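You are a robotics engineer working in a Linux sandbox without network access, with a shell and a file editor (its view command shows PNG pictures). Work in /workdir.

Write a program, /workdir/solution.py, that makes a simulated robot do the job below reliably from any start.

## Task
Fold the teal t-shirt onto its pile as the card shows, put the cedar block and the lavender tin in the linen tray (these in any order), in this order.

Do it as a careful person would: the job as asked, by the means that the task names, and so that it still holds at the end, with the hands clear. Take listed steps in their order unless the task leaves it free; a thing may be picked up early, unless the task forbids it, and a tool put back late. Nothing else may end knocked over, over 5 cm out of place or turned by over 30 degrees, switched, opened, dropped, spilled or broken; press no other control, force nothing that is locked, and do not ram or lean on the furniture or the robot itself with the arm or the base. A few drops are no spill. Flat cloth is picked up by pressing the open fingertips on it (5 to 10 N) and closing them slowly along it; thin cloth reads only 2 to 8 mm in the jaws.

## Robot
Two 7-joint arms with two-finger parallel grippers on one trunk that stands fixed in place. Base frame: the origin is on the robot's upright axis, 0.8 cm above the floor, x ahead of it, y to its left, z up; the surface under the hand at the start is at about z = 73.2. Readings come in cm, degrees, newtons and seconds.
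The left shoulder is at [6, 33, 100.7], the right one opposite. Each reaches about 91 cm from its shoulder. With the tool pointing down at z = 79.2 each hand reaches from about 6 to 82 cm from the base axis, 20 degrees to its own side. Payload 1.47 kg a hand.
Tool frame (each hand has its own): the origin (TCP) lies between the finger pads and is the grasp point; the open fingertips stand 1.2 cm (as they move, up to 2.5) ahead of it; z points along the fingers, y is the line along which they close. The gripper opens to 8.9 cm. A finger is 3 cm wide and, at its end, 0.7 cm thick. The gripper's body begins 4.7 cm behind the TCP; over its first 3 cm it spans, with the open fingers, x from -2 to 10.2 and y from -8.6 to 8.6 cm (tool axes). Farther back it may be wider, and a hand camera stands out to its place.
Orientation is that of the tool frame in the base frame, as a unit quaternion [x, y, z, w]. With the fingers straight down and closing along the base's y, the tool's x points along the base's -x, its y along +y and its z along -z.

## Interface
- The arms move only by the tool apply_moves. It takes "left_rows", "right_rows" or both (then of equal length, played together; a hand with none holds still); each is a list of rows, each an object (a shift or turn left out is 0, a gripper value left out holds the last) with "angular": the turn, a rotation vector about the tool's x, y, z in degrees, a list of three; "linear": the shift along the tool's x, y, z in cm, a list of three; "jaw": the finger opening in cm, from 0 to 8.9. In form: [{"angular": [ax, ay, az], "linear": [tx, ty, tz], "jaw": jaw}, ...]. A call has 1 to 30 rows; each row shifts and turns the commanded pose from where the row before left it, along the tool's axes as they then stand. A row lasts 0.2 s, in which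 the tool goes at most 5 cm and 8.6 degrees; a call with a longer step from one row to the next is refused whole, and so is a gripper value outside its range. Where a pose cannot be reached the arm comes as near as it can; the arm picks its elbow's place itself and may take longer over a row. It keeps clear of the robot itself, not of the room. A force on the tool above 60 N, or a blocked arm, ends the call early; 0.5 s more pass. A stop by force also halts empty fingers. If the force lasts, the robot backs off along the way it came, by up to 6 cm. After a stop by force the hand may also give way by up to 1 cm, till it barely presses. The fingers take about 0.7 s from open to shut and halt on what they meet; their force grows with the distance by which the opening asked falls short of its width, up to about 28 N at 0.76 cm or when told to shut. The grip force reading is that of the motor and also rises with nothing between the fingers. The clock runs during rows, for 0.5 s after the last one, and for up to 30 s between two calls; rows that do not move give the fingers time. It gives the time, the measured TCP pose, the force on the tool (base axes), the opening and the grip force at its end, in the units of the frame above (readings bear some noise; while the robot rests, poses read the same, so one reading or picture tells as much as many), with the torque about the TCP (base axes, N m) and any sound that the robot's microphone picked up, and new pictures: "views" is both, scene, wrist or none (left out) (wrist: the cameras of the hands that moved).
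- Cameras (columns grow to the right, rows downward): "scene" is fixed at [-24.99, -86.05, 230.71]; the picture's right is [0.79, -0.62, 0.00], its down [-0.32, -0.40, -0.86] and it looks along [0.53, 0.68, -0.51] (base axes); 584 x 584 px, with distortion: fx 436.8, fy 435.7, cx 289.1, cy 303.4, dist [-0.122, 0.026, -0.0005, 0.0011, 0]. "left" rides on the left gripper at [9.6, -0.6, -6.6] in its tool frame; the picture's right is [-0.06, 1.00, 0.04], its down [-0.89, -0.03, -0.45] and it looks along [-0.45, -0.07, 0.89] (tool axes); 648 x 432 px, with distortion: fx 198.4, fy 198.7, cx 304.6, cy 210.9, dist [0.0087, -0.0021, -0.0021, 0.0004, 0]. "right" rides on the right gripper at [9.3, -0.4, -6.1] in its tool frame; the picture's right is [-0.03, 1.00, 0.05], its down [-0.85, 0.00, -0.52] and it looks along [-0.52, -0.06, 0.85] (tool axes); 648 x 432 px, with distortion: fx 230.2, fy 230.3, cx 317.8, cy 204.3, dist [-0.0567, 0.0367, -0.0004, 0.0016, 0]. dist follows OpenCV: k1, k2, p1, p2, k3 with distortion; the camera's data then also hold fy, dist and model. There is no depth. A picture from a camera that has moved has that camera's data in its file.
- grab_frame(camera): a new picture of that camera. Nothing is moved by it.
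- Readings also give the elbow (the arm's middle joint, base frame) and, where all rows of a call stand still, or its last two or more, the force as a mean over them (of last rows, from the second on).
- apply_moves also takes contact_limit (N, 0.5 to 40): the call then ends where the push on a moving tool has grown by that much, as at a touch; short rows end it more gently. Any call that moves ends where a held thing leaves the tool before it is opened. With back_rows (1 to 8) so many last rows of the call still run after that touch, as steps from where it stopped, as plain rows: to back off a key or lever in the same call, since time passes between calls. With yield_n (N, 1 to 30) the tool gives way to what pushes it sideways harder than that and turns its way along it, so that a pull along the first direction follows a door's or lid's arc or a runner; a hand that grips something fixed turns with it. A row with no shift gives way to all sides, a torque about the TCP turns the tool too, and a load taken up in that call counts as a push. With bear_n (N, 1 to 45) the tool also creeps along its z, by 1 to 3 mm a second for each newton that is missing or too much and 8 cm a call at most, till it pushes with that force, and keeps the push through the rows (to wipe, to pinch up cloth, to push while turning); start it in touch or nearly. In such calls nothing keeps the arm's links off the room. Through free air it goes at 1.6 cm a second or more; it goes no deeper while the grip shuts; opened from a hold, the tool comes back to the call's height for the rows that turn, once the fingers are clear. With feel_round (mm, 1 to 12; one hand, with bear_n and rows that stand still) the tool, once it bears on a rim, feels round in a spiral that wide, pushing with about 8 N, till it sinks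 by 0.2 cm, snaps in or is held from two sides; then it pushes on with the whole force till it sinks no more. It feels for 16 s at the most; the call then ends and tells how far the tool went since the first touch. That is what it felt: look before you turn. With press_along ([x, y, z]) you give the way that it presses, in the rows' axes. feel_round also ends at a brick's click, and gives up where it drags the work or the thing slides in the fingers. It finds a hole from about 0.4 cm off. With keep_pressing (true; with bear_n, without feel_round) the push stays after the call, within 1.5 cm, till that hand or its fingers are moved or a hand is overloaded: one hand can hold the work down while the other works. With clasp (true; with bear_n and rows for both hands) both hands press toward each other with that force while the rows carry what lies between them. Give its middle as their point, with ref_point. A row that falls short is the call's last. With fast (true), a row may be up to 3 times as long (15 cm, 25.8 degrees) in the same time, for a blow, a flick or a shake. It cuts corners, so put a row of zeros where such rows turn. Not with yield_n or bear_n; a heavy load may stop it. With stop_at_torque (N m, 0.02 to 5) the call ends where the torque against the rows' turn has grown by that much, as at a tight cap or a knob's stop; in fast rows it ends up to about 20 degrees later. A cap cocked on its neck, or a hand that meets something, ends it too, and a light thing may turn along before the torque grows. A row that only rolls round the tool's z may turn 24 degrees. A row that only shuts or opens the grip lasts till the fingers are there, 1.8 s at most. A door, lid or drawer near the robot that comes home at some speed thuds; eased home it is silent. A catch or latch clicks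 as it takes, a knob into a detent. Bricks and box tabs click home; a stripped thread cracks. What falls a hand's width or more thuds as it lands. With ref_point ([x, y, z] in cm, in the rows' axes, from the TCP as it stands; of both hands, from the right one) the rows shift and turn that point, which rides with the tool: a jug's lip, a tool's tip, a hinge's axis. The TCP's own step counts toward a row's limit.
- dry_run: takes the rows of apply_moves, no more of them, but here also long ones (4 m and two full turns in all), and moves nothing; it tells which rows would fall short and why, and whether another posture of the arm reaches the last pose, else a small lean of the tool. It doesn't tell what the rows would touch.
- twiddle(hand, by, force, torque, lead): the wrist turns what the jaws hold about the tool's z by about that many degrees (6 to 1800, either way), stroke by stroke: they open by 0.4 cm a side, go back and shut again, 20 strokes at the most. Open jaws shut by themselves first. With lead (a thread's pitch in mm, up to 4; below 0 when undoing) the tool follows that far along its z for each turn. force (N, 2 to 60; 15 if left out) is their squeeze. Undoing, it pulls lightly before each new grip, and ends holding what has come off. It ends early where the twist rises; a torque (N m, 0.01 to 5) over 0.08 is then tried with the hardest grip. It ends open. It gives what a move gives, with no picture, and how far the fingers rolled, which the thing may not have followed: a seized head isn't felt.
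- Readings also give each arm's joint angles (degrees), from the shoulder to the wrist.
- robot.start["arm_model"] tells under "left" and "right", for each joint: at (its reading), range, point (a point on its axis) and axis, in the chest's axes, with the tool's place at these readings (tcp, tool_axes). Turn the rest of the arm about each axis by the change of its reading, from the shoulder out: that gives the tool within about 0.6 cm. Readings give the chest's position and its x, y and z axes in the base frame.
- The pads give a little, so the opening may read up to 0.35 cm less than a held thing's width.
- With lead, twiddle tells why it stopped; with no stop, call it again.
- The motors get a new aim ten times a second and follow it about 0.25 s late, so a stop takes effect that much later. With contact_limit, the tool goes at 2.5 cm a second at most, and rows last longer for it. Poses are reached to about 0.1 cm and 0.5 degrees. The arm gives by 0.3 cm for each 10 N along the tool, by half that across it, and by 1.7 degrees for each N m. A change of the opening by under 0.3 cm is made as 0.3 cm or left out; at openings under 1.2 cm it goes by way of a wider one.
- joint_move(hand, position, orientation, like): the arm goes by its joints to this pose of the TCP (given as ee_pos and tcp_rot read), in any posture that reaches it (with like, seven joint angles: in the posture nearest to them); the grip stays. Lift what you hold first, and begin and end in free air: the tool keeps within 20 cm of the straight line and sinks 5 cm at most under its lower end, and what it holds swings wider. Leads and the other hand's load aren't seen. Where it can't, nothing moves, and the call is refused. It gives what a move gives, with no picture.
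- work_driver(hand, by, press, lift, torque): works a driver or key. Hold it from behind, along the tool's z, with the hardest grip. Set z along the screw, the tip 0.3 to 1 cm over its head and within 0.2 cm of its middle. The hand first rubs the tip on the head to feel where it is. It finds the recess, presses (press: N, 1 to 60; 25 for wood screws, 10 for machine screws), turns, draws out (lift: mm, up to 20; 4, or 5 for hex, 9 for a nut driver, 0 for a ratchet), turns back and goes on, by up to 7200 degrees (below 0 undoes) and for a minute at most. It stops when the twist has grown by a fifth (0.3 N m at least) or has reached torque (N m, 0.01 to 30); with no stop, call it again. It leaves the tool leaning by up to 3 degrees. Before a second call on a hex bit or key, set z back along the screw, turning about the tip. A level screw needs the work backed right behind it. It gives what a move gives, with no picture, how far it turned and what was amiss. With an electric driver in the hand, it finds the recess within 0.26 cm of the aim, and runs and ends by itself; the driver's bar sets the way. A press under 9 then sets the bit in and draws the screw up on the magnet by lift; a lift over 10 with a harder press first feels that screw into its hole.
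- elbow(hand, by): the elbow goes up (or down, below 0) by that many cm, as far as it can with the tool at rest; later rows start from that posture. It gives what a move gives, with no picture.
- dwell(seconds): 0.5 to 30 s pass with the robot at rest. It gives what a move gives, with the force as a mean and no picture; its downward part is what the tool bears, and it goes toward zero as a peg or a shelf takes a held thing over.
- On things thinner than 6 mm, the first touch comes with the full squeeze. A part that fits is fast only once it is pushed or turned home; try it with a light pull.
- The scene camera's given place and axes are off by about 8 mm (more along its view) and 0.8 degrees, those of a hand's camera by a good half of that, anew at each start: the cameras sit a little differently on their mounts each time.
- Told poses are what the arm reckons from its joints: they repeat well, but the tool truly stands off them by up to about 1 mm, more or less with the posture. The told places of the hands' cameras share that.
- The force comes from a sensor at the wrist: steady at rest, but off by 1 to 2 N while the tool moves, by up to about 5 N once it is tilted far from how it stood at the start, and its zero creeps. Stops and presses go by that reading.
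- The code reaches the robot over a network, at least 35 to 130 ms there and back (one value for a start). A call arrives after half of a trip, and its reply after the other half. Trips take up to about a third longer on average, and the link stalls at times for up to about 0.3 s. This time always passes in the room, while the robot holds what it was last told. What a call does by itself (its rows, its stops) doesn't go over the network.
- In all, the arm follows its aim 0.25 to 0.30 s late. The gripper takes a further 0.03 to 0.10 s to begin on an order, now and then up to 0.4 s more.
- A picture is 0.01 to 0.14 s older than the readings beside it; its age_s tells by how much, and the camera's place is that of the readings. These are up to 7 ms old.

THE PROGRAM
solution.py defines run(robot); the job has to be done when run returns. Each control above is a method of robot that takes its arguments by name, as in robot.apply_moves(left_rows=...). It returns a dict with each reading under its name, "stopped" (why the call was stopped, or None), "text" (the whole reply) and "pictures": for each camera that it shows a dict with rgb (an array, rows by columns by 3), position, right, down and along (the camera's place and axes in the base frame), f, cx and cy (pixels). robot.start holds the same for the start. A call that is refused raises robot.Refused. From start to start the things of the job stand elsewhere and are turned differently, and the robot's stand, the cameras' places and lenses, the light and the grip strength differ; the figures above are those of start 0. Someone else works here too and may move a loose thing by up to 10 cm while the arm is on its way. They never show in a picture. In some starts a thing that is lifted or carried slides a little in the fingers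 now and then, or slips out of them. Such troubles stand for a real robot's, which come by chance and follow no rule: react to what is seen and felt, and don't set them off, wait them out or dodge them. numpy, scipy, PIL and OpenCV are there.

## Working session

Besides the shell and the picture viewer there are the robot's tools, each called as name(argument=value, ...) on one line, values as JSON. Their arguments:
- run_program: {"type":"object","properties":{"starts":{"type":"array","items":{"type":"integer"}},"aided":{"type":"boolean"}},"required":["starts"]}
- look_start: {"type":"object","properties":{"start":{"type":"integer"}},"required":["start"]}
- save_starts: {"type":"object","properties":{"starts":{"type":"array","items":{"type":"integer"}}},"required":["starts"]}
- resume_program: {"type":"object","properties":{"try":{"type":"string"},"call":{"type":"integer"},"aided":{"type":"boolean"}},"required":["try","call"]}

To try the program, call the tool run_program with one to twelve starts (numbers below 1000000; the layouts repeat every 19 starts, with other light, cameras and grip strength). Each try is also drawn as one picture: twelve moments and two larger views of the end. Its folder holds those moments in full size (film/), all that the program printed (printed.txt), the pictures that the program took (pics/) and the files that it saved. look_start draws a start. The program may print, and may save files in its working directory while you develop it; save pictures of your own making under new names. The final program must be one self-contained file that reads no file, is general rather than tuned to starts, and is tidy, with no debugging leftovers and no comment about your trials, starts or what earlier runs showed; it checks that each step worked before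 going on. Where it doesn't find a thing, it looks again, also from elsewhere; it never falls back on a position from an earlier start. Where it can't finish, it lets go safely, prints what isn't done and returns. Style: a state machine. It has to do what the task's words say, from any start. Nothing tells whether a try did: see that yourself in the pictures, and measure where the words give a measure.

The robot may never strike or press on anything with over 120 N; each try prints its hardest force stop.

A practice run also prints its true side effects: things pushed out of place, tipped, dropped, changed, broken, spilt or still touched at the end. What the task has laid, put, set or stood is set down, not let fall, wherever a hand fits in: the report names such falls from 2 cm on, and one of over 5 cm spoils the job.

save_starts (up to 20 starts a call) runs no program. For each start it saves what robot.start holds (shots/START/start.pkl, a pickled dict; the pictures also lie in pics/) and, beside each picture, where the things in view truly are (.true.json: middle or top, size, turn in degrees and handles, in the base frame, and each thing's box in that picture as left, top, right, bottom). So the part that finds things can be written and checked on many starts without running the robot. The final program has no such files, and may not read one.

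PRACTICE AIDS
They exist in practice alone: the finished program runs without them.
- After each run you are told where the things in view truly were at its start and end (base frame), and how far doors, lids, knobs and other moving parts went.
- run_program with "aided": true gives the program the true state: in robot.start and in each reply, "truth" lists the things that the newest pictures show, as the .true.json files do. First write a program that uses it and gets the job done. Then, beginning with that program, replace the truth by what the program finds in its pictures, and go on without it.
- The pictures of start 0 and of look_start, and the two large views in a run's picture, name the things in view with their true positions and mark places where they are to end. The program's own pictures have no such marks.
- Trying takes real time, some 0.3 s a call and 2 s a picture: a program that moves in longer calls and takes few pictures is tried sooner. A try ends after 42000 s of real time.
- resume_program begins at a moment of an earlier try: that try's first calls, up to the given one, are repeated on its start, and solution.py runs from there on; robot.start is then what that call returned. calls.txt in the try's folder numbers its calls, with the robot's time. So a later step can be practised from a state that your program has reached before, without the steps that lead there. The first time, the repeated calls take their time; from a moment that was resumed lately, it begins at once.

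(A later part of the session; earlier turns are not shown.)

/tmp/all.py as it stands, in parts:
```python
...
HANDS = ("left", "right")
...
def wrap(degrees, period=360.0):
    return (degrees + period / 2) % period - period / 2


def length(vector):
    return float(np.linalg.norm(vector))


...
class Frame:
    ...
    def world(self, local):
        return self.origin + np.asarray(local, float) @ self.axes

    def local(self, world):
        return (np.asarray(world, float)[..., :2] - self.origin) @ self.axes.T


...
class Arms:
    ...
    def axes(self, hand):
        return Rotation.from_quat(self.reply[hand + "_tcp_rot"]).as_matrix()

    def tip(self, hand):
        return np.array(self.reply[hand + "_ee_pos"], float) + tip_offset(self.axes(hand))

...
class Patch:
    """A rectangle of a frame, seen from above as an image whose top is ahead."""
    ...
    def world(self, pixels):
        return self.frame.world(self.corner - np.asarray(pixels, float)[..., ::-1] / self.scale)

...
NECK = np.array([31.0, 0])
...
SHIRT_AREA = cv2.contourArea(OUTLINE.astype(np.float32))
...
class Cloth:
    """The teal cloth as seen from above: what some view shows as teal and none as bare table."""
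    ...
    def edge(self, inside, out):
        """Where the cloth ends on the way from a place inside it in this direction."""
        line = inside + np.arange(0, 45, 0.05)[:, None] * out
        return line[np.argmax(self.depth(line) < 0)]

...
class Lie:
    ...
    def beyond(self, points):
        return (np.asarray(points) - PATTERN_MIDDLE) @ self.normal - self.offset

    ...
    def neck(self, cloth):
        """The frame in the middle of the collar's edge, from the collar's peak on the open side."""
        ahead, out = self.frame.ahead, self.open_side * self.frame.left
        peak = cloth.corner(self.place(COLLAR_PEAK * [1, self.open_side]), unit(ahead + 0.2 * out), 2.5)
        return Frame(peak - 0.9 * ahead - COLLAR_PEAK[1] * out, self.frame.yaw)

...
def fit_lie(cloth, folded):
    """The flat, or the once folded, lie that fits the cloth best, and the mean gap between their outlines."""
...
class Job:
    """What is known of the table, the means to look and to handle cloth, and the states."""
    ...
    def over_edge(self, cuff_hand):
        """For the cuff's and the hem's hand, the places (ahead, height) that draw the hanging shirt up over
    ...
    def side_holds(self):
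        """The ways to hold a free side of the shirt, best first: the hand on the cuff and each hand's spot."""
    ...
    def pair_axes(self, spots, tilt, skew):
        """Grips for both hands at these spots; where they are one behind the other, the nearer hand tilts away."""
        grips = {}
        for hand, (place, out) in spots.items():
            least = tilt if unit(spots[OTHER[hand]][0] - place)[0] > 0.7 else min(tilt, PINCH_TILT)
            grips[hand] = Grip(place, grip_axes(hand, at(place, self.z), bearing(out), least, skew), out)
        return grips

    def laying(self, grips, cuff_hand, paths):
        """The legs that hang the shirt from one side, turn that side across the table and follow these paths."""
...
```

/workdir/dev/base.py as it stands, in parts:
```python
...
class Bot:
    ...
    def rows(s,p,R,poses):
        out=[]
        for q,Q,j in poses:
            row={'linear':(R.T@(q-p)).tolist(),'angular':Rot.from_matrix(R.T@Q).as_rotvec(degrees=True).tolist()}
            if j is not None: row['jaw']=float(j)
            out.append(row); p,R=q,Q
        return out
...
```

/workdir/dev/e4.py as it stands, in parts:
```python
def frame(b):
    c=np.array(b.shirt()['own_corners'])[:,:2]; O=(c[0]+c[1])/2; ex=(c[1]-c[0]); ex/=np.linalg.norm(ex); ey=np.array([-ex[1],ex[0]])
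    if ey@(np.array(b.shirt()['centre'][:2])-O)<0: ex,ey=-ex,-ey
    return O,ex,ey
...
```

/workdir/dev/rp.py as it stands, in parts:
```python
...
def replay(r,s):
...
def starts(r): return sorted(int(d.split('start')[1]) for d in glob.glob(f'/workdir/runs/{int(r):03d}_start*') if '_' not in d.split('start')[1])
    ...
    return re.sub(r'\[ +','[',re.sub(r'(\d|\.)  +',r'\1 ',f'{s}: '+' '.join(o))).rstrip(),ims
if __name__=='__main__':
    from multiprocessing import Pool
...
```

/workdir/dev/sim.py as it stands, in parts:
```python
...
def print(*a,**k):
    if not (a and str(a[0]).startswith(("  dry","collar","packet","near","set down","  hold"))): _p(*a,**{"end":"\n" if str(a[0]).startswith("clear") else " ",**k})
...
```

View /workdir/view/a.png

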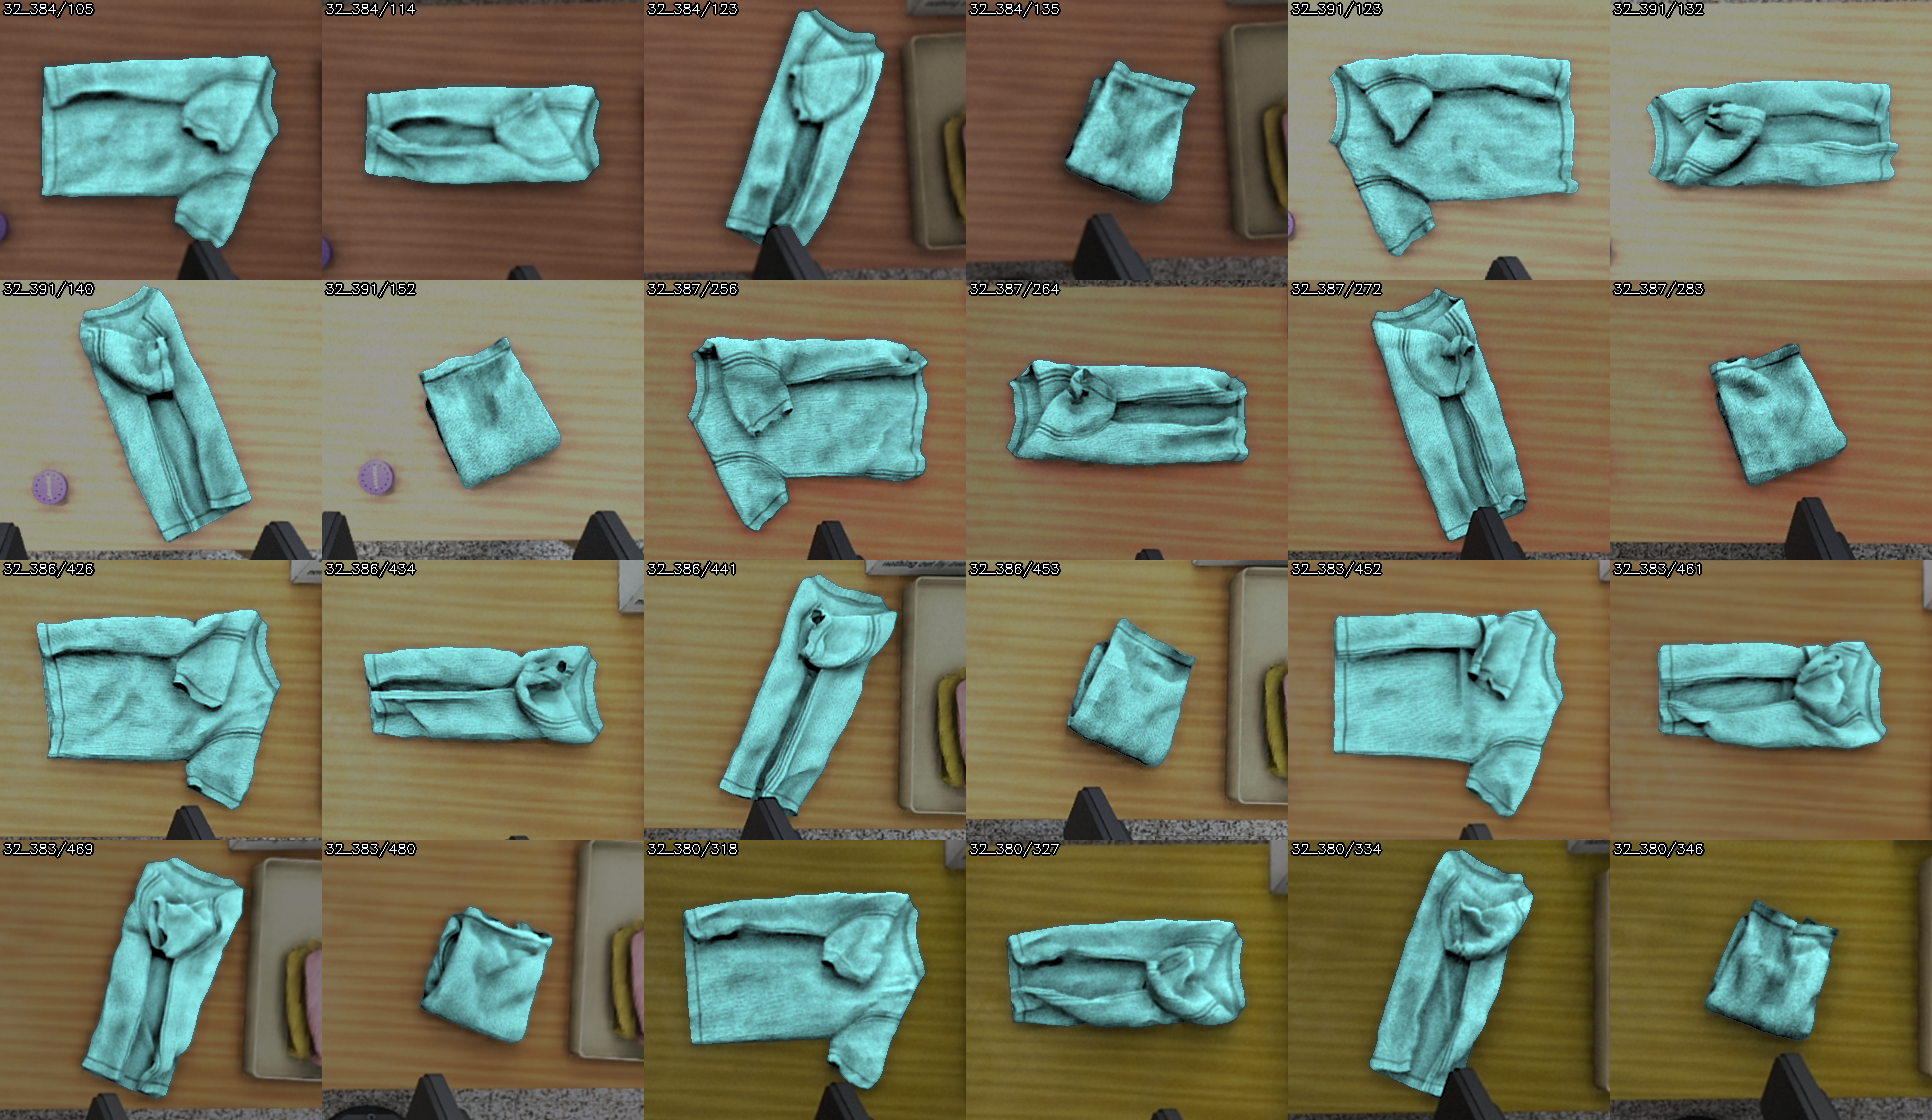

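```bash
cd /workdir/dev && cat > pl.py <<'EOF'
from rp import *
import warnings; warnings.simplefilter('ignore')
def plan(r,s,n,full=False):
    z,work,ev=replay(r,s); views=[v for k,m,v in ev if m==n][0]
    j=Job(Rb); j.z,j.work=z,work; j.cloth=Cloth(views,Patch(work,(-5,48),(-70,70),5),z+.3); j.is_barred=lambda p:np.zeros(len(p),bool)
    j.lie,m=fit_lie(j.cloth,True)
    for ch,spots in j.side_holds()[:1]:
        *paths,centre=j.over_edge(ch); grips=j.pair_axes(spots,35,20); a,b=j.laying(grips,ch,paths)
        print(s,n,'m',round(m,2),'scale',round(j.lie.scale,3),ch,'len',round(length(spots['left'][0]-spots['right'][0]),1),'centre',round(centre,1))
        if full:
            for leg in a+b:
                if leg.goals: print('   ',*[f"{h[0]} {np.append(work.local(g.tip),g.tip[2]-z)}"+(f" z{np.append(work.axes@g.axes[:2,2],g.axes[2,2])} y{np.append(work.axes@g.axes[:2,1],g.axes[2,1])}" if g.axes is not None else '') for h,g in leg.goals.items()],round(length(leg.goals['left'].tip-leg.goals['right'].tip),1))
if __name__=='__main__':
    for a in sys.argv[1:]:
        d,ns=a.split('/')
        for n in ns.split(','): plan(*d.split('_'),int(n.rstrip('f')),n.endswith('f'))
EOF
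python3 pl.py 32_385/64,80,93f,384,397,408,763,774,785,797,825,837 32_384/93f 2>&1 | tail -50; python3 - <<'EOF' 2>/dev/null
from rp import *
for s in 384,388,386: print([(k[0],n) for k,n,v in replay(32,s)[2] if k=='cloth'])
EOF
```

```text
  hold 1 left len 19.8 [True, True]
  hold -1 right len 21.0 [True, True]
385 64 m 0.14 scale 0.946 right len 21.0 centre 24.0
  hold -1 right len 24.8 [True, True]
385 80 m 0.29 scale 0.9 right len 24.8 centre 24.0
  hold -1 right len 24.7 [True, True]
385 93 m 0.22 scale 0.933 right len 24.7 centre 24.0
    r [ 6.  -8.2  4. ] l [15.  14.8  4. ] 24.7
    r [10.7 -9.3 22.5] z[ 0.1  0.3 -1. ] y[ 0.9 -0.3 -0. ] l [17.7 13.6 17. ] z[ 0.1 -0.3 -1. ] y[-0.9 -0.3 -0. ] 24.6
    r [ 6.6 -8.1 38.4] z[ 0.1  0.3 -0.9] y[ 0.9 -0.3 -0. ] l [ 9.3 16.1 32.9] z[ 0.1 -0.3 -0.9] y[-0.9 -0.3 -0. ] 24.9
    r [-8.1 -9.2 40.4] z[ 0.1  0.3 -0.9] y[ 0.9 -0.3 -0. ] l [-8.1 15.2 34.9] z[ 0.1 -0.3 -0.9] y[-0.9 -0.3  0. ] 25.0
    r [-8.1 -9.2 39.4] z[ 0.1  0.3 -0.9] y[ 0.9 -0.3 -0. ] l [-8.1 15.2 33.9] z[ 0.1 -0.3 -0.9] y[-0.9 -0.3  0. ] 25.0
    r [-6.1 -9.2 16.9] z[ 0.1  0.3 -0.9] y[ 0.9 -0.3 -0. ] l [-6.1 15.2  9.9] z[ 0.1 -0.3 -0.9] y[-0.9 -0.3  0. ] 25.4
    r [11.9 -9.2  8.9] z[ 0.1  0.3 -0.9] y[ 0.9 -0.3 -0. ] l [ 6.9 15.2  4.9] z[ 0.1 -0.3 -0.9] y[-0.9 -0.3  0. ] 25.3
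    r [36.2 -9.2 16. ] z[ 0.7  0.5 -0.4] y[ 0.7 -0.4  0.6] l [34.2 15.2  4.4] z[ 0.3 -0.3 -0.9] y[-0.9 -0.3 -0.2] 27.1
    r [30.4 -9.2  8.9] z[ 0.5  0.5 -0.7] y[ 0.9 -0.4  0.3] l [31.4 15.2  3.9] z[ 0.2 -0.3 -0.9] y[-0.9 -0.3 -0.1] 25.0
    r [23.7 -9.2  5.9] z[ 0.2  0.4 -0.9] y[ 0.9 -0.3  0.1] l [29.1 15.2  2.6] z[ 0.1 -0.3 -0.9] y[-0.9 -0.3  0. ] 25.2
    r [21.4 -9.2  0.9] z[ 0.1  0.3 -0.9] y[ 0.9 -0.3  0. ] l [27.9 15.2  0.9] z[ 0.1 -0.3 -0.9] y[-0.9 -0.3  0. ] 25.3
  hold 1 left len 17.1 [True, True]
  hold -1 right len 21.3 [True, True]
385 384 m 0.24 scale 0.931 right len 21.3 centre 24.0
  hold -1 right len 24.8 [True, True]
385 397 m 0.22 scale 0.924 right len 24.8 centre 24.0
  hold -1 right len 24.6 [True, True]
385 408 m 0.33 scale 0.9 right len 24.6 centre 24.0
  hold 1 left len 24.2 [True, True]
  hold -1 right len 24.0 [True, True]
385 763 m 0.23 scale 0.958 right len 24.0 centre 24.0
  hold -1 right len 25.5 [True, True]
385 774 m 0.23 scale 0.918 right len 25.5 centre 24.0
  hold -1 right len 24.3 [True, True]
385 785 m 0.36 scale 0.9 right len 24.3 centre 24.0
  hold -1 right len 22.7 [True, True]
385 797 m 0.19 scale 0.9 right len 22.7 centre 24.0
  hold 1 left len 22.4 [True, True]
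  hold -1 right len 24.2 [True, True]
385 825 m 0.19 scale 0.966 right len 24.2 centre 24.0
  hold -1 right len 25.2 [True, True]
385 837 m 0.23 scale 0.928 right len 25.2 centre 24.0
Traceback (most recent call last):
  File "/workdir/dev/pl.py", line 16, in <module>
    for n in ns.split(','): plan(*d.split('_'),int(n.rstrip('f')),n.endswith('f'))
                            ~~~~^^^^^^^^^^^^^^^^^^^^^^^^^^^^^^^^^^^^^^^^^^^^^^^^^^
  File "/workdir/dev/pl.py", line 4, in plan
    z,work,ev=replay(r,s); views=[v for k,m,v in ev if m==n][0]
                                 ~~~~~~~~~~~~~~~~~~~~~~~~~~~^^^
IndexError: list index out of range
[('c', 29), ('c', 62), ('c', 76), ('c', 92), ('c', 105), ('c', 114), ('c', 123), ('c', 135)]
[('c', 29), ('c', 64), ('c', 78), ('c', 91), ('c', 101), ('c', 109), ('c', 122), ('c', 147), ('c', 174), ('c', 194), ('c', 207), ('c', 215), ('c', 223), ('c', 235)]
[('c', 30), ('c', 79), ('c', 92), ('c', 105), ('c', 118), ('c', 146), ('c', 159), ('c', 171), ('c', 183), ('c', 196), ('c', 215), ('c', 227), ('c', 239), ('c', 248), ('c', 276), ('c', 288), ('c', 301), ('c', 312), ('c', 331), ('c', 342), ('c', 354), ('c', 366), ('c', 391), ('c', 403), ('c', 414), ('c', 426), ('c', 434), ('c', 441), ('c', 453)]
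```

```bash
cd /workdir/dev && cat > rs.py <<'EOF'
"""rs.py RUNS: per start, the geometry of the spread and how the spreads came out"""
from rp import *
import warnings; warnings.simplefilter('ignore')
def one(a):
    r,s=a; z,work,ev=replay(r,s); tab=Patch(work,(-5,48),(-70,70),5); rows=[]; prev=False
    for kind,n,views in ev:
        if kind!='cloth': prev=False; continue
        c=Cloth(views,tab,z+.3); ok=False
        if c.area>.55*SHIRT_AREA:
            lie,m=fit_lie(c,True); cr=-lie.beyond(np.array([(0,0),NECK]))
            ok=m<.5 and abs(wrap(lie.frame.yaw-work.yaw-90*lie.open_side))<22 and cr.min()>1 and cr.max()<14
            if ok and prev:
                f=lie.frame; L=f.local(lie.neck(c).origin)[0]-f.local(c.edge(f.world([5,4*lie.open_side]),-f.ahead))[0]
                rows.append((lie.open_side,n,m,L,work.local(c.rim)[:,0].min(),c.area,wrap(f.yaw-work.yaw-90*lie.open_side)*lie.open_side))
            ok=ok or m<.9 and ev[[e[1] for e in ev].index(n)-1][0]=='cloth'
        prev=ok
    out=[]
    for side in 1,-1:
        R=np.array([x[1:] for x in rows if x[0]==side])
        if len(R):
            j=Job(Rb); j.z,j.work=z,work; cuff,hem,centre=j.over_edge(HANDS[side<0])
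            out.append((cuff[4][0],f"{r}/{s:3} L{s%19:2} {'lr'[side<0]} far {cuff[4][0]:.1f} {cuff[4][1]:.1f} c{centre:.1f} n{len(R):2} m{R[:,1].mean():.2f} len {R[:,2].mean():.1f} near {R[:,3].mean():.1f} min {R[:,3].min():.1f} area {R[:,4].mean():.0f} yaw {R[:,5].mean():.0f} {R[:,2]}"))
    return out
if __name__=='__main__':
    from multiprocessing import Pool
    for _,t in sorted(x for o in Pool(2).map(one,[(r,s) for r in sys.argv[1:] for s in starts(r)]) for x in o): print(t[:170])
EOF
time OMP_NUM_THREADS=1 python3 rs.py 27 31 32
```

```text
32/386 L 6 r far 34.6 17.0 c22.7 n 7 m0.35 len 30.7 near 7.1 min 4.6 area 624 yaw -5 [30.  30.  30.7 31.  30.1 31.  32.2]
32/385 L 5 r far 36.3 16.1 c24.0 n20 m0.28 len 31.0 near 5.4 min 1.4 area 669 yaw -0 [32.3 32.  30.4 31.7 30.9 32.  32.  31.2 30.6 30.7 30.4 29.4 30.4 29.6 31.5 31.8 30.5
27/ 60 L 3 r far 36.6 15.5 c24.0 n 3 m0.22 len 32.5 near 7.1 min 5.2 area 698 yaw -3 [32.5 32.9 32. ]
27/ 53 L15 r far 37.1 14.4 c24.0 n 1 m0.20 len 31.9 near 8.0 min 8.0 area 701 yaw -9 [31.9]
32/381 L 1 l far 37.2 14.4 c24.0 n 3 m0.21 len 32.3 near 5.7 min 5.0 area 680 yaw 3 [32.7 32.4 31.8]
32/383 L 3 r far 37.2 14.4 c24.0 n 5 m0.26 len 31.4 near 4.7 min 3.8 area 679 yaw 0 [29.9 31.9 31.9 32.  31.2]
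27/ 55 L17 r far 38.0 12.7 c24.0 n 3 m0.17 len 32.2 near 6.6 min 6.4 area 662 yaw 3 [31.6 32.1 32.9]
31/313 L 9 l far 38.0 12.7 c24.0 n 1 m0.11 len 31.9 near 6.6 min 6.6 area 678 yaw -2 [31.9]
31/315 L11 l far 38.0 12.7 c24.0 n 3 m0.14 len 33.5 near 6.1 min 4.0 area 722 yaw -1 [32.9 33.9 33.7]
31/316 L12 l far 38.0 12.7 c24.0 n 4 m0.21 len 31.6 near 4.9 min 3.4 area 669 yaw 4 [30.5 32.8 31.8 31.1]
31/317 L13 l far 38.0 12.7 c24.0 n 2 m0.14 len 32.8 near 5.0 min 4.4 area 697 yaw 2 [32.5 33.1]
31/322 L18 l far 38.0 12.7 c24.0 n 4 m0.17 len 32.2 near 5.3 min 4.2 area 694 yaw 0 [32.7 32.6 31.1 32.5]
31/322 L18 r far 38.0 12.7 c24.0 n 1 m0.15 len 33.3 near 5.4 min 5.4 area 722 yaw -2 [33.3]
32/390 L10 l far 38.0 12.7 c24.0 n 4 m0.12 len 33.1 near 5.2 min 4.2 area 715 yaw 2 [33.5 32.7 33.  33.3]
32/391 L11 l far 38.0 12.7 c24.0 n 3 m0.10 len 33.9 near 6.7 min 6.4 area 719 yaw -3 [33.8 34.  33.9]
27/ 54 L16 r far 38.0 12.7 c24.0 n 1 m0.10 len 33.5 near 6.6 min 6.6 area 705 yaw 1 [33.5]
27/ 58 L 1 r far 38.0 12.7 c24.0 n 2 m0.21 len 31.8 near 4.8 min 4.2 area 667 yaw 10 [32.6 30.9]
31/311 L 7 l far 38.0 12.7 c24.0 n 8 m0.20 len 32.1 near 5.2 min 4.0 area 692 yaw 2 [33.  32.9 31.5 31.7 32.9 30.1 32.7 31.9]
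31/312 L 8 r far 38.0 12.7 c24.0 n 2 m0.15 len 32.8 near 6.7 min 6.6 area 660 yaw -4 [32.9 32.7]
31/314 L10 l far 38.0 12.7 c24.0 n 2 m0.10 len 32.8 near 5.7 min 5.4 area 704 yaw -2 [32.7 32.9]
31/316 L12 r far 38.0 12.7 c24.0 n 6 m0.14 len 32.5 near 5.0 min 3.2 area 700 yaw 0 [32.  32.5 33.  32.7 32.  32.7]
31/318 L14 l far 38.0 12.7 c24.0 n 2 m0.12 len 32.6 near 4.8 min 4.8 area 706 yaw -0 [32.5 32.8]
31/320 L16 r far 38.0 12.7 c24.0 n 1 m0.15 len 33.0 near 6.2 min 6.2 area 709 yaw -3 [33.]
31/321 L17 r far 38.0 12.7 c24.0 n 3 m0.20 len 32.7 near 4.5 min 3.6 area 706 yaw 2 [32.  32.9 33.2]
32/387 L 7 l far 38.0 12.7 c24.0 n12 m0.19 len 32.1 near 6.0 min 4.0 area 674 yaw 2 [31.4 32.4 32.6 30.9 31.9 31.4 32.1 31.9 32.3 33.1 32.4 33.2]
32/389 L 9 l far 38.0 12.7 c24.0 n 4 m0.15 len 31.9 near 6.6 min 4.8 area 665 yaw -2 [31.3 31.3 32.3 32.6]
32/390 L10 r far 38.0 12.7 c24.0 n 4 m0.24 len 31.8 near 5.6 min 4.2 area 674 yaw 3 [31.9 32.5 30.9 31.7]
27/ 51 L13 r far 38.0 12.7 c24.0 n 1 m0.17 len 32.1 near 4.8 min 4.8 area 678 yaw 0 [32.1]
27/ 57 L 0 r far 38.0 12.7 c24.0 n 3 m0.23 len 31.7 near 5.3 min 3.4 area 654 yaw 3 [30.5 32.1 32.3]
27/ 59 L 2 l far 38.0 12.7 c24.0 n 1 m0.11 len 32.9 near 3.6 min 3.6 area 728 yaw 3 [32.9]
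32/380 L 0 r far 38.0 12.7 c24.0 n 9 m0.26 len 31.0 near 6.7 min 4.0 area 655 yaw -2 [29.9 31.9 29.9 30.  30.7 31.3 31.1 32.2 32.1]
32/382 L 2 r far 38.0 12.7 c24.0 n 3 m0.18 len 32.7 near 6.6 min 5.8 area 686 yaw -2 [32.6 32.8 32.7]
32/384 L 4 r far 38.0 12.7 c24.0 n 2 m0.20 len 32.5 near 5.5 min 5.2 area 680 yaw -1 [32. 33.]
27/ 56 L18 r far 38.0 12.7 c24.0 n 3 m0.16 len 32.3 near 4.8 min 4.6 area 692 yaw 2 [31.4 32.6 32.9]
31/315 L11 r far 38.0 12.7 c24.0 n 1 m0.12 len 33.6 near 6.4 min 6.4 area 720 yaw -3 [33.6]
real	1m31.206s
user	2m43.661s
sys	0m4.585s
```

```bash
cd /workdir; ls; wc -l src/*.py solution.py; cat dev/final.sh dev/build.sh; diff solution.py dev/final_v1.py && echo same
```

```text
__pycache__
dev
pics
runs
shots
solution.py
src
start0
view
   270 src/a_base.py
   253 src/b_eyes.py
   172 src/c_shirt.py
   285 src/d_job.py
   450 src/e_fold.py
   120 src/f_things.py
    27 src/g_run.py
    56 src/z_dev.py
  1537 solution.py
  3170 total
cd /workdir/src; cat [a-y]_*.py | grep -v '#D$' > ../solution.py; python3 -m py_compile ../solution.py
cd /workdir/src; cat [a-z]_*.py > ../solution.py; python3 -m py_compile ../solution.py
same
```

```bash
cd /workdir; cat src/d_job.py; cat src/z_dev.py
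```

```text
# ---------------------------------------------------------------- the job

Grip = namedtuple("Grip", "place axes out")     # out: the way to the cloth's edge, where the moving finger starts

# The left camera's x, y, height, yaw and tilt for the first pictures; the right one mirrors them.
SURVEY = (58, 25, 34, -65, 35), (62, 30, 34, 45, 5), (45, 22, 36, 0, 62), (54, 22, 48, 0, 34)

# Spreading
HEM_CORNER = np.array([0.0, 13.3]), unit([-1, 1])       # a point of the outline and the way out there
CUFF = np.array([26.3, 21.0]), unit([0.2, 1])
HEM_HOLD = np.array([1.3, 11.5])
CUFF_HOLD = np.array([25.7, 19.2])
SIDE_LENGTH = 24.3          # from the hold on the cuff to that on the hem
SKEW = 20                   # how far the closing line may be off the way to the edge
PINCH_TILT = 15
POSTURES = (35, 20), (52, 20), (60, 35)                 # tilts and skews that keep the two hands apart
CENTRE = 24.0               # from the table's edge to the spread shirt's middle line
NECK_TO_CREASE = 7.15
FRONT_DARKNESS = 0.03       # a neckline that shows darker than this is the front's

# Folding
FOLDED_SIZE = np.array([18.0, 15.1])
CREASE_ALONG = np.array([2.0, 30.0])                    # two places on a side's crease, from the hem
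STRIP_WIDTHS = np.array([13.8, 15.8])                   # between the two creases there
FLAP_WIDTH = 5.6            # a narrower flap does not stay folded
TIP_BITE, HEM_BITE, CREASE_BITE = 2.7, 1.8, 3.6         # how far inside the cloth's edge the fingers meet
HEM_AHEAD, HEM_ASIDE, STRIP_ASKEW = 3.8, 5, 17          # how the strip has to lie for both hands to reach its hem
TURN_JAWS, TURN_SKEW, TURN_TILT = (5.0, 8.0), 30, 20
HEM_INSET = 2.2
HEM_PULL = 12               # brings the collar within reach
HEM_OVER = 1.9              # makes up for the cloth that is gathered in the fingers

# Stacking
PILE_HEIGHT = 4.4
HANG = 14.3                 # how far the folded shirt hangs from the fingers
CREASE_LEAN = 20
LAYING = (18.5, 19, 0), (17.5, 15.7, 10), (6.2, 11.5, 25), (1.6, 5, 45), (0, 1.8, 45)   # ahead, height, lean
PATS = [(ahead, left) for ahead in (-6, -2, 2) for left in (1.8, -1.8)]
PAT_JAW, PAT_FORCE = 6.4, 5
LEEWAY = 1.3                # of the folded shirt's size and edges
CENTRING = 0.95, 1.9        # how far its middle and its collar may be off the pile's middle line

# Stowing
FINDERS = {"lavender tin": find_tin, "cedar block": find_block}
TRAY_FLOOR = 0.4
STOW_TILT = 32              # keeps the hand clear of both the pile and the card
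CARRY_HEIGHT = 4.2          # of the fingertips, so that what they hold just clears the tray's rim

MOST_VISITS, MOST_SHIRT_VISITS = 12, 70                 # to one state, before the job is given up


def grip_axes(hand, tip, closing, least, skew=0):
    """Axes within reach at which the fingers close as nearly along this bearing as the skew demands."""
    easy = outward(hand, tip) - 10 * SIDE[hand]
    off = wrap(closing + 90 - easy, 180)
    off -= np.clip(off, -skew, skew)
    for share in np.linspace(1, 0, 11):
        axes = reaching(hand, tip, easy + off * share, least)
        if stretch(hand, tip, axes) < FULL_STRETCH - 1.5:
            break
    return axes


def finger_toward(axes, way):
    """The level direction of the finger that lies this way; zero if neither does."""
    share = axes[:2, 1] @ unit(way)
    return axes[:2, 1] * np.sign(share) * (abs(share) > 0.4)


def mirrored(point, line):
    along = unit(line[1] - line[0])
    return 2 * (line[0] + along * ((point - line[0]) @ along)) - point


def first(choices, complaint):
    for choice in choices:
        if choice is not None:
            return choice
    raise Hitch(complaint)


class Job:
    """What is known of the table, the means to look and to handle cloth, and the states."""

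    def __init__(self, robot):
        self.robot, self.arms = robot, Arms(robot)
        self.errors = dict.fromkeys(HANDS, np.zeros(6))
        self.casts = dict.fromkeys(HANDS, np.ones(3))
        self.z = ROUGH_TABLE_Z
        self.work = Frame((48, 0), 0)                       # on the table's near edge, amid the free room
        self.table = self.pile = self.tray = None
        self.cloth = self.lie = self.oblong = None          # the shirt as last seen
        self.laid = None                                    # the lie that the last spread aimed at
        self.trims = dict.fromkeys((1, -1), np.zeros(2))    # of a spread's cuff and hem, by the collar's side
        self.folds = self.spreads = self.misses = 0
        self.smoothed = False
        self.things, self.stowed = {}, {}
        self.wanted = self.carrier = None

    # ------------------------------------------------------------ looking

    def spot(self, ahead, left, height):
        """A place over the free part of the table, measured from the middle of its near edge."""
        return at(self.work.world([ahead, left]), self.z + height)

    def view(self, hand):
        return View(self.robot.grab_frame(camera=hand)["pictures"][hand], self.errors[hand], self.casts[hand])

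    def look(self, goals, hands=None):
        self.arms.move(Leg(goals), Leg({}))
        return [self.view(hand) for hand in hands or goals]

    def parked(self, hand):
        return camera_at([52, self.work.origin[1] / 2 + 40 * SIDE[hand], self.z + 36])

    def unwind(self, hand):
        """Brings an arm back to its roomy posture if its joints have wound up."""
        if np.abs(self.arms.joints(hand)[[0, 2, 4]]).max() > 55:
            self.arms.swing(hand, self.parked(hand))

    def lift_hands(self):
        goals = {hand: Goal(at(self.arms.tip(hand)[:2] + [0, 4 * SIDE[hand]], self.z + 15))
                 for hand in HANDS if self.arms.tip(hand)[2] < self.z + 14}
        if goals:
            self.arms.move(Leg(goals))
        for hand in HANDS:
            self.unwind(hand)

    def look_down(self, place, height):
        """A view from above this place, by the nearer hand."""
        hand = "left" if place[1] > 0 else "right"
        self.lift_hands()
        view, = self.look({hand: camera_at(at(place, self.z + height), self.work.yaw),
                           OTHER[hand]: self.parked(OTHER[hand])}, [hand])
        keep('down', ([view], self.work, self.z, self.arms.reply.get('truth')))  #D
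        return view

    def seek(self, name, finder, near, farther=()):
        """Looks from above this place, then from round about it and from farther places, till the finder succeeds."""
        places = [near + shift for shift in np.array([(0, 0), (-7, 5), (5, -7)])] + list(farther)
        return first((finder(self.look_down(place, 32)) for place in places), f"the {name} was not found")

    def seek_thing(self, name):
        def finder(view):
            on_table = (self.work.local(self.table.places)[..., 0] > 0.5) & ~self.in_tray(self.table.places, -2.5)
            return FINDERS[name](view, self.table, self.z, on_table)

        near = self.things[name].frame.origin - [8, 0] if name in self.things else self.work.world([5, 25])
        self.things[name] = self.seek(name, finder, near, self.work.world([(12, 48), (28, 25), (12, 0), (28, -10)]))

    def in_tray(self, places, margin=0.0):
        ahead, left = np.moveaxis(self.tray.frame.local(places), -1, 0)
        return (ahead < margin) & (np.abs(left) < self.tray.width / 2 + margin)

    def room(self):
        """How far the table is free to the right and to the left of the work's middle."""
        return (self.work.local(self.tray.frame.world([-15, self.tray.width / 2 + 1]))[1],
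                min(self.work.local(thing.frame.origin)[1] for thing in self.things.values()) - 3)

    def look_at_pile(self):
        def finder(view):
            pile = find_pile(view, Patch.around(self.pile.frame.origin, 22, 8), self.pile.top, self.work.yaw)
            tray = pile and find_tray(view, self.z, pile)
            return tray and (pile, tray)

        pile, self.tray = self.seek("pile in its tray", finder, self.pile.frame.origin + 3 * self.work.ahead)
        yaw = pile.frame.yaw + np.clip(wrap(self.tray.frame.yaw - pile.frame.yaw, 180) / 2, -2, 2)
        self.pile = pile._replace(frame=Frame(pile.frame.origin, yaw))

    def look_at_cloth(self):
        """The shirt as both hands' cameras see it from above, or else from farther out."""
        self.lift_hands()
        for ahead, aside in (11, 14), (8, 34):
            views = self.look({hand: camera_at(self.spot(ahead, aside * side, 43), self.work.yaw, 38)
                               for hand, side in SIDE.items()})
            keep('cloth', (views, self.work, self.z + .35 * self.folds, self.arms.reply.get('truth')))  #D
            with suppress(Hitch):
                return Cloth(views, self.table, self.z + 0.3 + 0.35 * self.folds)
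        raise Hitch("the shirt was not found")

    def touch(self, hand, place, z):
        """The height of the surface at this place, which is at about z."""
        axes = reaching(hand, at(place, z), outward(hand, place) / 2)
        self.arms.move(Leg({hand: Goal(at(place, z + 12), axes, 2.0)}), Leg({hand: Goal(at(place, z + 2.5))}))
        if not self.arms.move(Leg({hand: Goal(at(place, z - 3))}, step=0.25), contact_limit=3):
            raise Hitch("no surface was felt")
        self.arms.move(Leg({hand: Goal()}, rows=5), bear_n=2, press_along=(axes.T @ -UP).tolist())
        height = self.arms.tip(hand)[2]
        self.arms.move(Leg({hand: Goal(at(place, z + 12))}))
        return height

    # ------------------------------------------------------------ handling cloth

    def approach(self, grips, opening=4.0):
        """The legs that bring the open fingers down on the cloth."""
        starts = {hand: at(grip.place + finger_toward(grip.axes, grip.out) * (opening - 0.4) / 2,
                           self.z + 0.7 + abs(grip.axes[2, 1]) * (opening / 2 + 0.7)) for hand, grip in grips.items()}
        return [Leg({hand: Goal(starts[hand] + 6 * UP, grips[hand].axes, opening) for hand in grips}),
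                Leg({hand: Goal(starts[hand]) for hand in grips}, rows=3)]

    def pinch(self, grips, opening=4.0):
        """Tells whether each hand holds cloth after a pinch on the table."""
        self.arms.move(*self.approach(grips, opening))
        self.squeeze(grips, opening)
        return self.holding(grips)

    def squeeze(self, grips, opening):
        """Presses the open fingertips on the cloth and shuts them along it."""
        down = unit(sum(grip.axes.T @ -UP for grip in grips.values()))
        shut = {hand: Goal(at(grip.place, self.arms.tip(hand)[2] - abs(grip.axes[2, 1]) * (opening - 1) / 2) + 0.01,
                           None, 0.0) for hand, grip in grips.items()}
        self.arms.move(Leg({}, rows=3), Leg(shut, rows=5, ramp=True), bear_n=6, press_along=down.tolist())

    def take(self, grips, opening):
        """Pinches the cloth, with a wider bite after each miss."""
        self.misses = 0 if self.pinch(grips, opening + 0.5 * self.misses) else self.misses % 3 + 1
        if self.misses:
            raise Hitch("a pinch took no cloth")

    def holding(self, hands):
        return all(0.06 < self.arms.gap(hand) < 2.5 for hand in hands)

    def carry(self, hands, *legs, **options):
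        self.arms.move(*legs, **options)
        if not self.holding(hands):
            raise Hitch("the cloth is not in the fingers")

    def let_go(self, ways, sweep=2.0):
        """Opens the fingers toward the cloth's edge, strokes the pinched bit out that way and lifts."""
        opened, swept, lifted = {}, {}, {}
        for hand, way in ways.items():
            tip = self.arms.tip(hand) + at(1.3 * finger_toward(self.arms.axes(hand), way), 0)
            opened[hand] = Goal(tip + 0.05 * UP, None, 3.0)
            swept[hand] = Goal(tip + at(sweep * way, 0.3))
            lifted[hand] = Goal(tip + at(1.25 * sweep * way, 6))
        self.arms.move(Leg(opened, rows=3, ramp=True), Leg(swept, rows=2), Leg(lifted))

    def carried(self, hand, tip, least=30):
        return Goal(tip, reaching(hand, tip, outward(hand, tip) - 10 * SIDE[hand], least, 80))

    def trail(self, hand, way):
        """Lets the hanging shirt down in the free room, moving left (1) or right (-1), and lets go of it."""
        self.arms.move(Leg({hand: self.carried(hand, self.spot(20, -14 * way, 42))}),
                       Leg({hand: self.carried(hand, self.spot(20, 12 * way, 1.5))}))
        self.let_go({hand: np.zeros(2)})

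    def both(self, ahead, left, height, span):
        """Goals for the two hands that hold the cloth between them."""
        return {hand: self.carried(hand, self.spot(ahead, left + side * span / 2, height), min(12 + 1.5 * ahead, 30))
                for hand, side in SIDE.items()}

    def over_edge(self, cuff_hand):
        """For the cuff's and the hem's hand, the places (ahead, height) that draw the hanging shirt up over
        the table's edge and fold the held side in; and how far ahead its middle line then lies."""
        collar = SIDE[cuff_hand]
        cuff_trim, hem_trim = self.trims[collar]
        far = Goal(self.spot(CENTRE + 14, 9.5 * collar, 13), aim(self.work.yaw - 70 * collar, 20))
        reach = self.work.local(within_reach(cuff_hand, far, FULL_STRETCH - 1.5).tip)[0]
        rise = min(2 * (CENTRE + 14 - reach), 4.3)
        centre, height = reach - 14 + rise / 2, 12.7 + rise - cuff_trim
        cuff_end, hem_end = centre - 2.5 + cuff_trim / 2, centre + 4 + hem_trim
        cuff = [(-8, 40.5), (-8, 39.5), (-6, 17), (12, 9), (reach, height),
                (cuff_end + 9, 9), (cuff_end + 2.3, 6), (cuff_end, 1)]
        hem = [(-8, 35), (-8, 34), (-6, 10), (7, 5), (centre + 10.3, 4.5),
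               (hem_end + 3.5, 4), (hem_end + 1.2, 2.7), (hem_end, 1)]
        return cuff, hem, centre

    def tip_grip(self, hand, cloth, tip, least=0):
        out = cloth.way_out(tip)
        place = tip - TIP_BITE * out
        return Grip(place, grip_axes(hand, at(place, self.z), bearing(out), least), out)

    def arc(self, grips, ends, rest, count):
        """The legs that carry pinched cloth over to the end grips, at this height over the table."""
        legs = []
        for angle in np.linspace(0, np.pi, count + 1)[1:]:
            share, goals = (1 - np.cos(angle)) / 2, {}
            for hand, grip in grips.items():
                way = ends[hand].place - grip.place
                height = 0.5 + (rest - 0.5) * share + 0.425 * length(way) * np.sin(angle)
                goals[hand] = Goal(at(grip.place + way * share, self.z + height),
                                   blend(grip.axes, ends[hand].axes, share), 0.0)
            legs.append(Leg(goals))
        return legs



VAR = {}
LIMIT = 1100
STOPS = ()
_Job, _run = Job, run
class Job(_Job):
    def truth(self):
        for t in self.robot.dry_run(left_rows=[{}]).get('truth', []):
            if 'teal' in t['name']:
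                print('  TRUE top', round(t['top_z'] - self.z, 1))
                self.true = t
    def look_at_cloth(self):
        cloth = _Job.look_at_cloth(self); self.truth()
        return cloth
    def snap(self):
        keep('snap', ([self.view(h) for h in HANDS], self.work, self.z, [self.arms.tip(h) for h in HANDS]))
    def report(self, view):
        keep('final', ([view], self.work, self.pile.top + 1.2, None))
        cloth = self.cloth
        rim = self.pile.frame.local(cloth.rim); ob = cloth.oblong(self.pile.frame.yaw)
        print('on pile', rim.min(axis=0), rim.max(axis=0), ob.size, round(ob.filled, 2), 'yaw', round(wrap(ob.frame.yaw - self.pile.frame.yaw))); self.true = None; self.truth()
        if self.true: print('  corners', self.pile.frame.local(np.array(self.true['corners'])).round(1).tolist(), 'neck', self.pile.frame.local(self.true['neck']))

SOURCES = {43: ('026', 13, [68.2, -27]), 56: ('027', 17, [69.2, -42.2]), 40: ('026', 24, [62.1, -42.4])}
def resumed(robot):
    import __main__
    for k, v in list(globals().items()):
        if isinstance(v, type): setattr(__main__, k, v)
    r, k, pile = SOURCES[START]; d = f'/workdir/runs/{r}_start{START}/'
    j = Job(robot); shots = pickle.load(open(d + 'k001_survey.pkl', 'rb'))[0]
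    j.errors = mount_errors(shots); j.casts = {hand: colour_cast(picture) for hand, picture in shots[-2:]}
    _, j.work, z, _ = pickle.load(open(d + f'k{k:03d}_cloth.pkl', 'rb')); j.z = z - 1.05; j.folds = 3
    j.table = Patch(j.work, (-5, 48), (-70, 70), 5); j.pile = Pile(Frame(pile, 0), None, j.z + PILE_HEIGHT)
    j.cloth = j.look_at_cloth(); j.oblong = j.cloth.oblong(j.work.yaw)
    def probe():
        T = robot.grab_frame(camera='scene')['truth']; f = lambda p: np.append(j.pile.frame.local(p), p[2] - j.pile.top)
        print('  PROBE tip', f(j.arms.tip('right')), *[f(t['centre']) for t in T if t['name'].startswith('folded')], *[(f(t['own_corners'][0]), f(t['own_corners'][1]), f(t['neck'])) for t in T if 'teal' in t['name']])
    def carry(hands, *legs):
        _Job.carry(j, hands, *legs[:4])
        for leg in legs[4:]:
            g = leg.goals['right']; t, a = j.arms.tip('right'), j.arms.axes('right')
            for s in .5, 1:
                _Job.carry(j, hands, Leg({'right': Goal(t + (g.tip - t) * s, blend(a, g.axes, s))}, step=2.5)); probe()
    if PROBE: j.carry = carry
    j.stack(); probe(); j.check_stack()

PROBE = False
def run(robot):
    import traceback
    globals().update(VAR); print('VAR', VAR)
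    try:
        resumed(robot) if robot.start['time_s'] > 1 else _run(robot)
    except Exception as e:
        print('CRASH', traceback.format_exc(-3))
    print(' ' * 2500)
```

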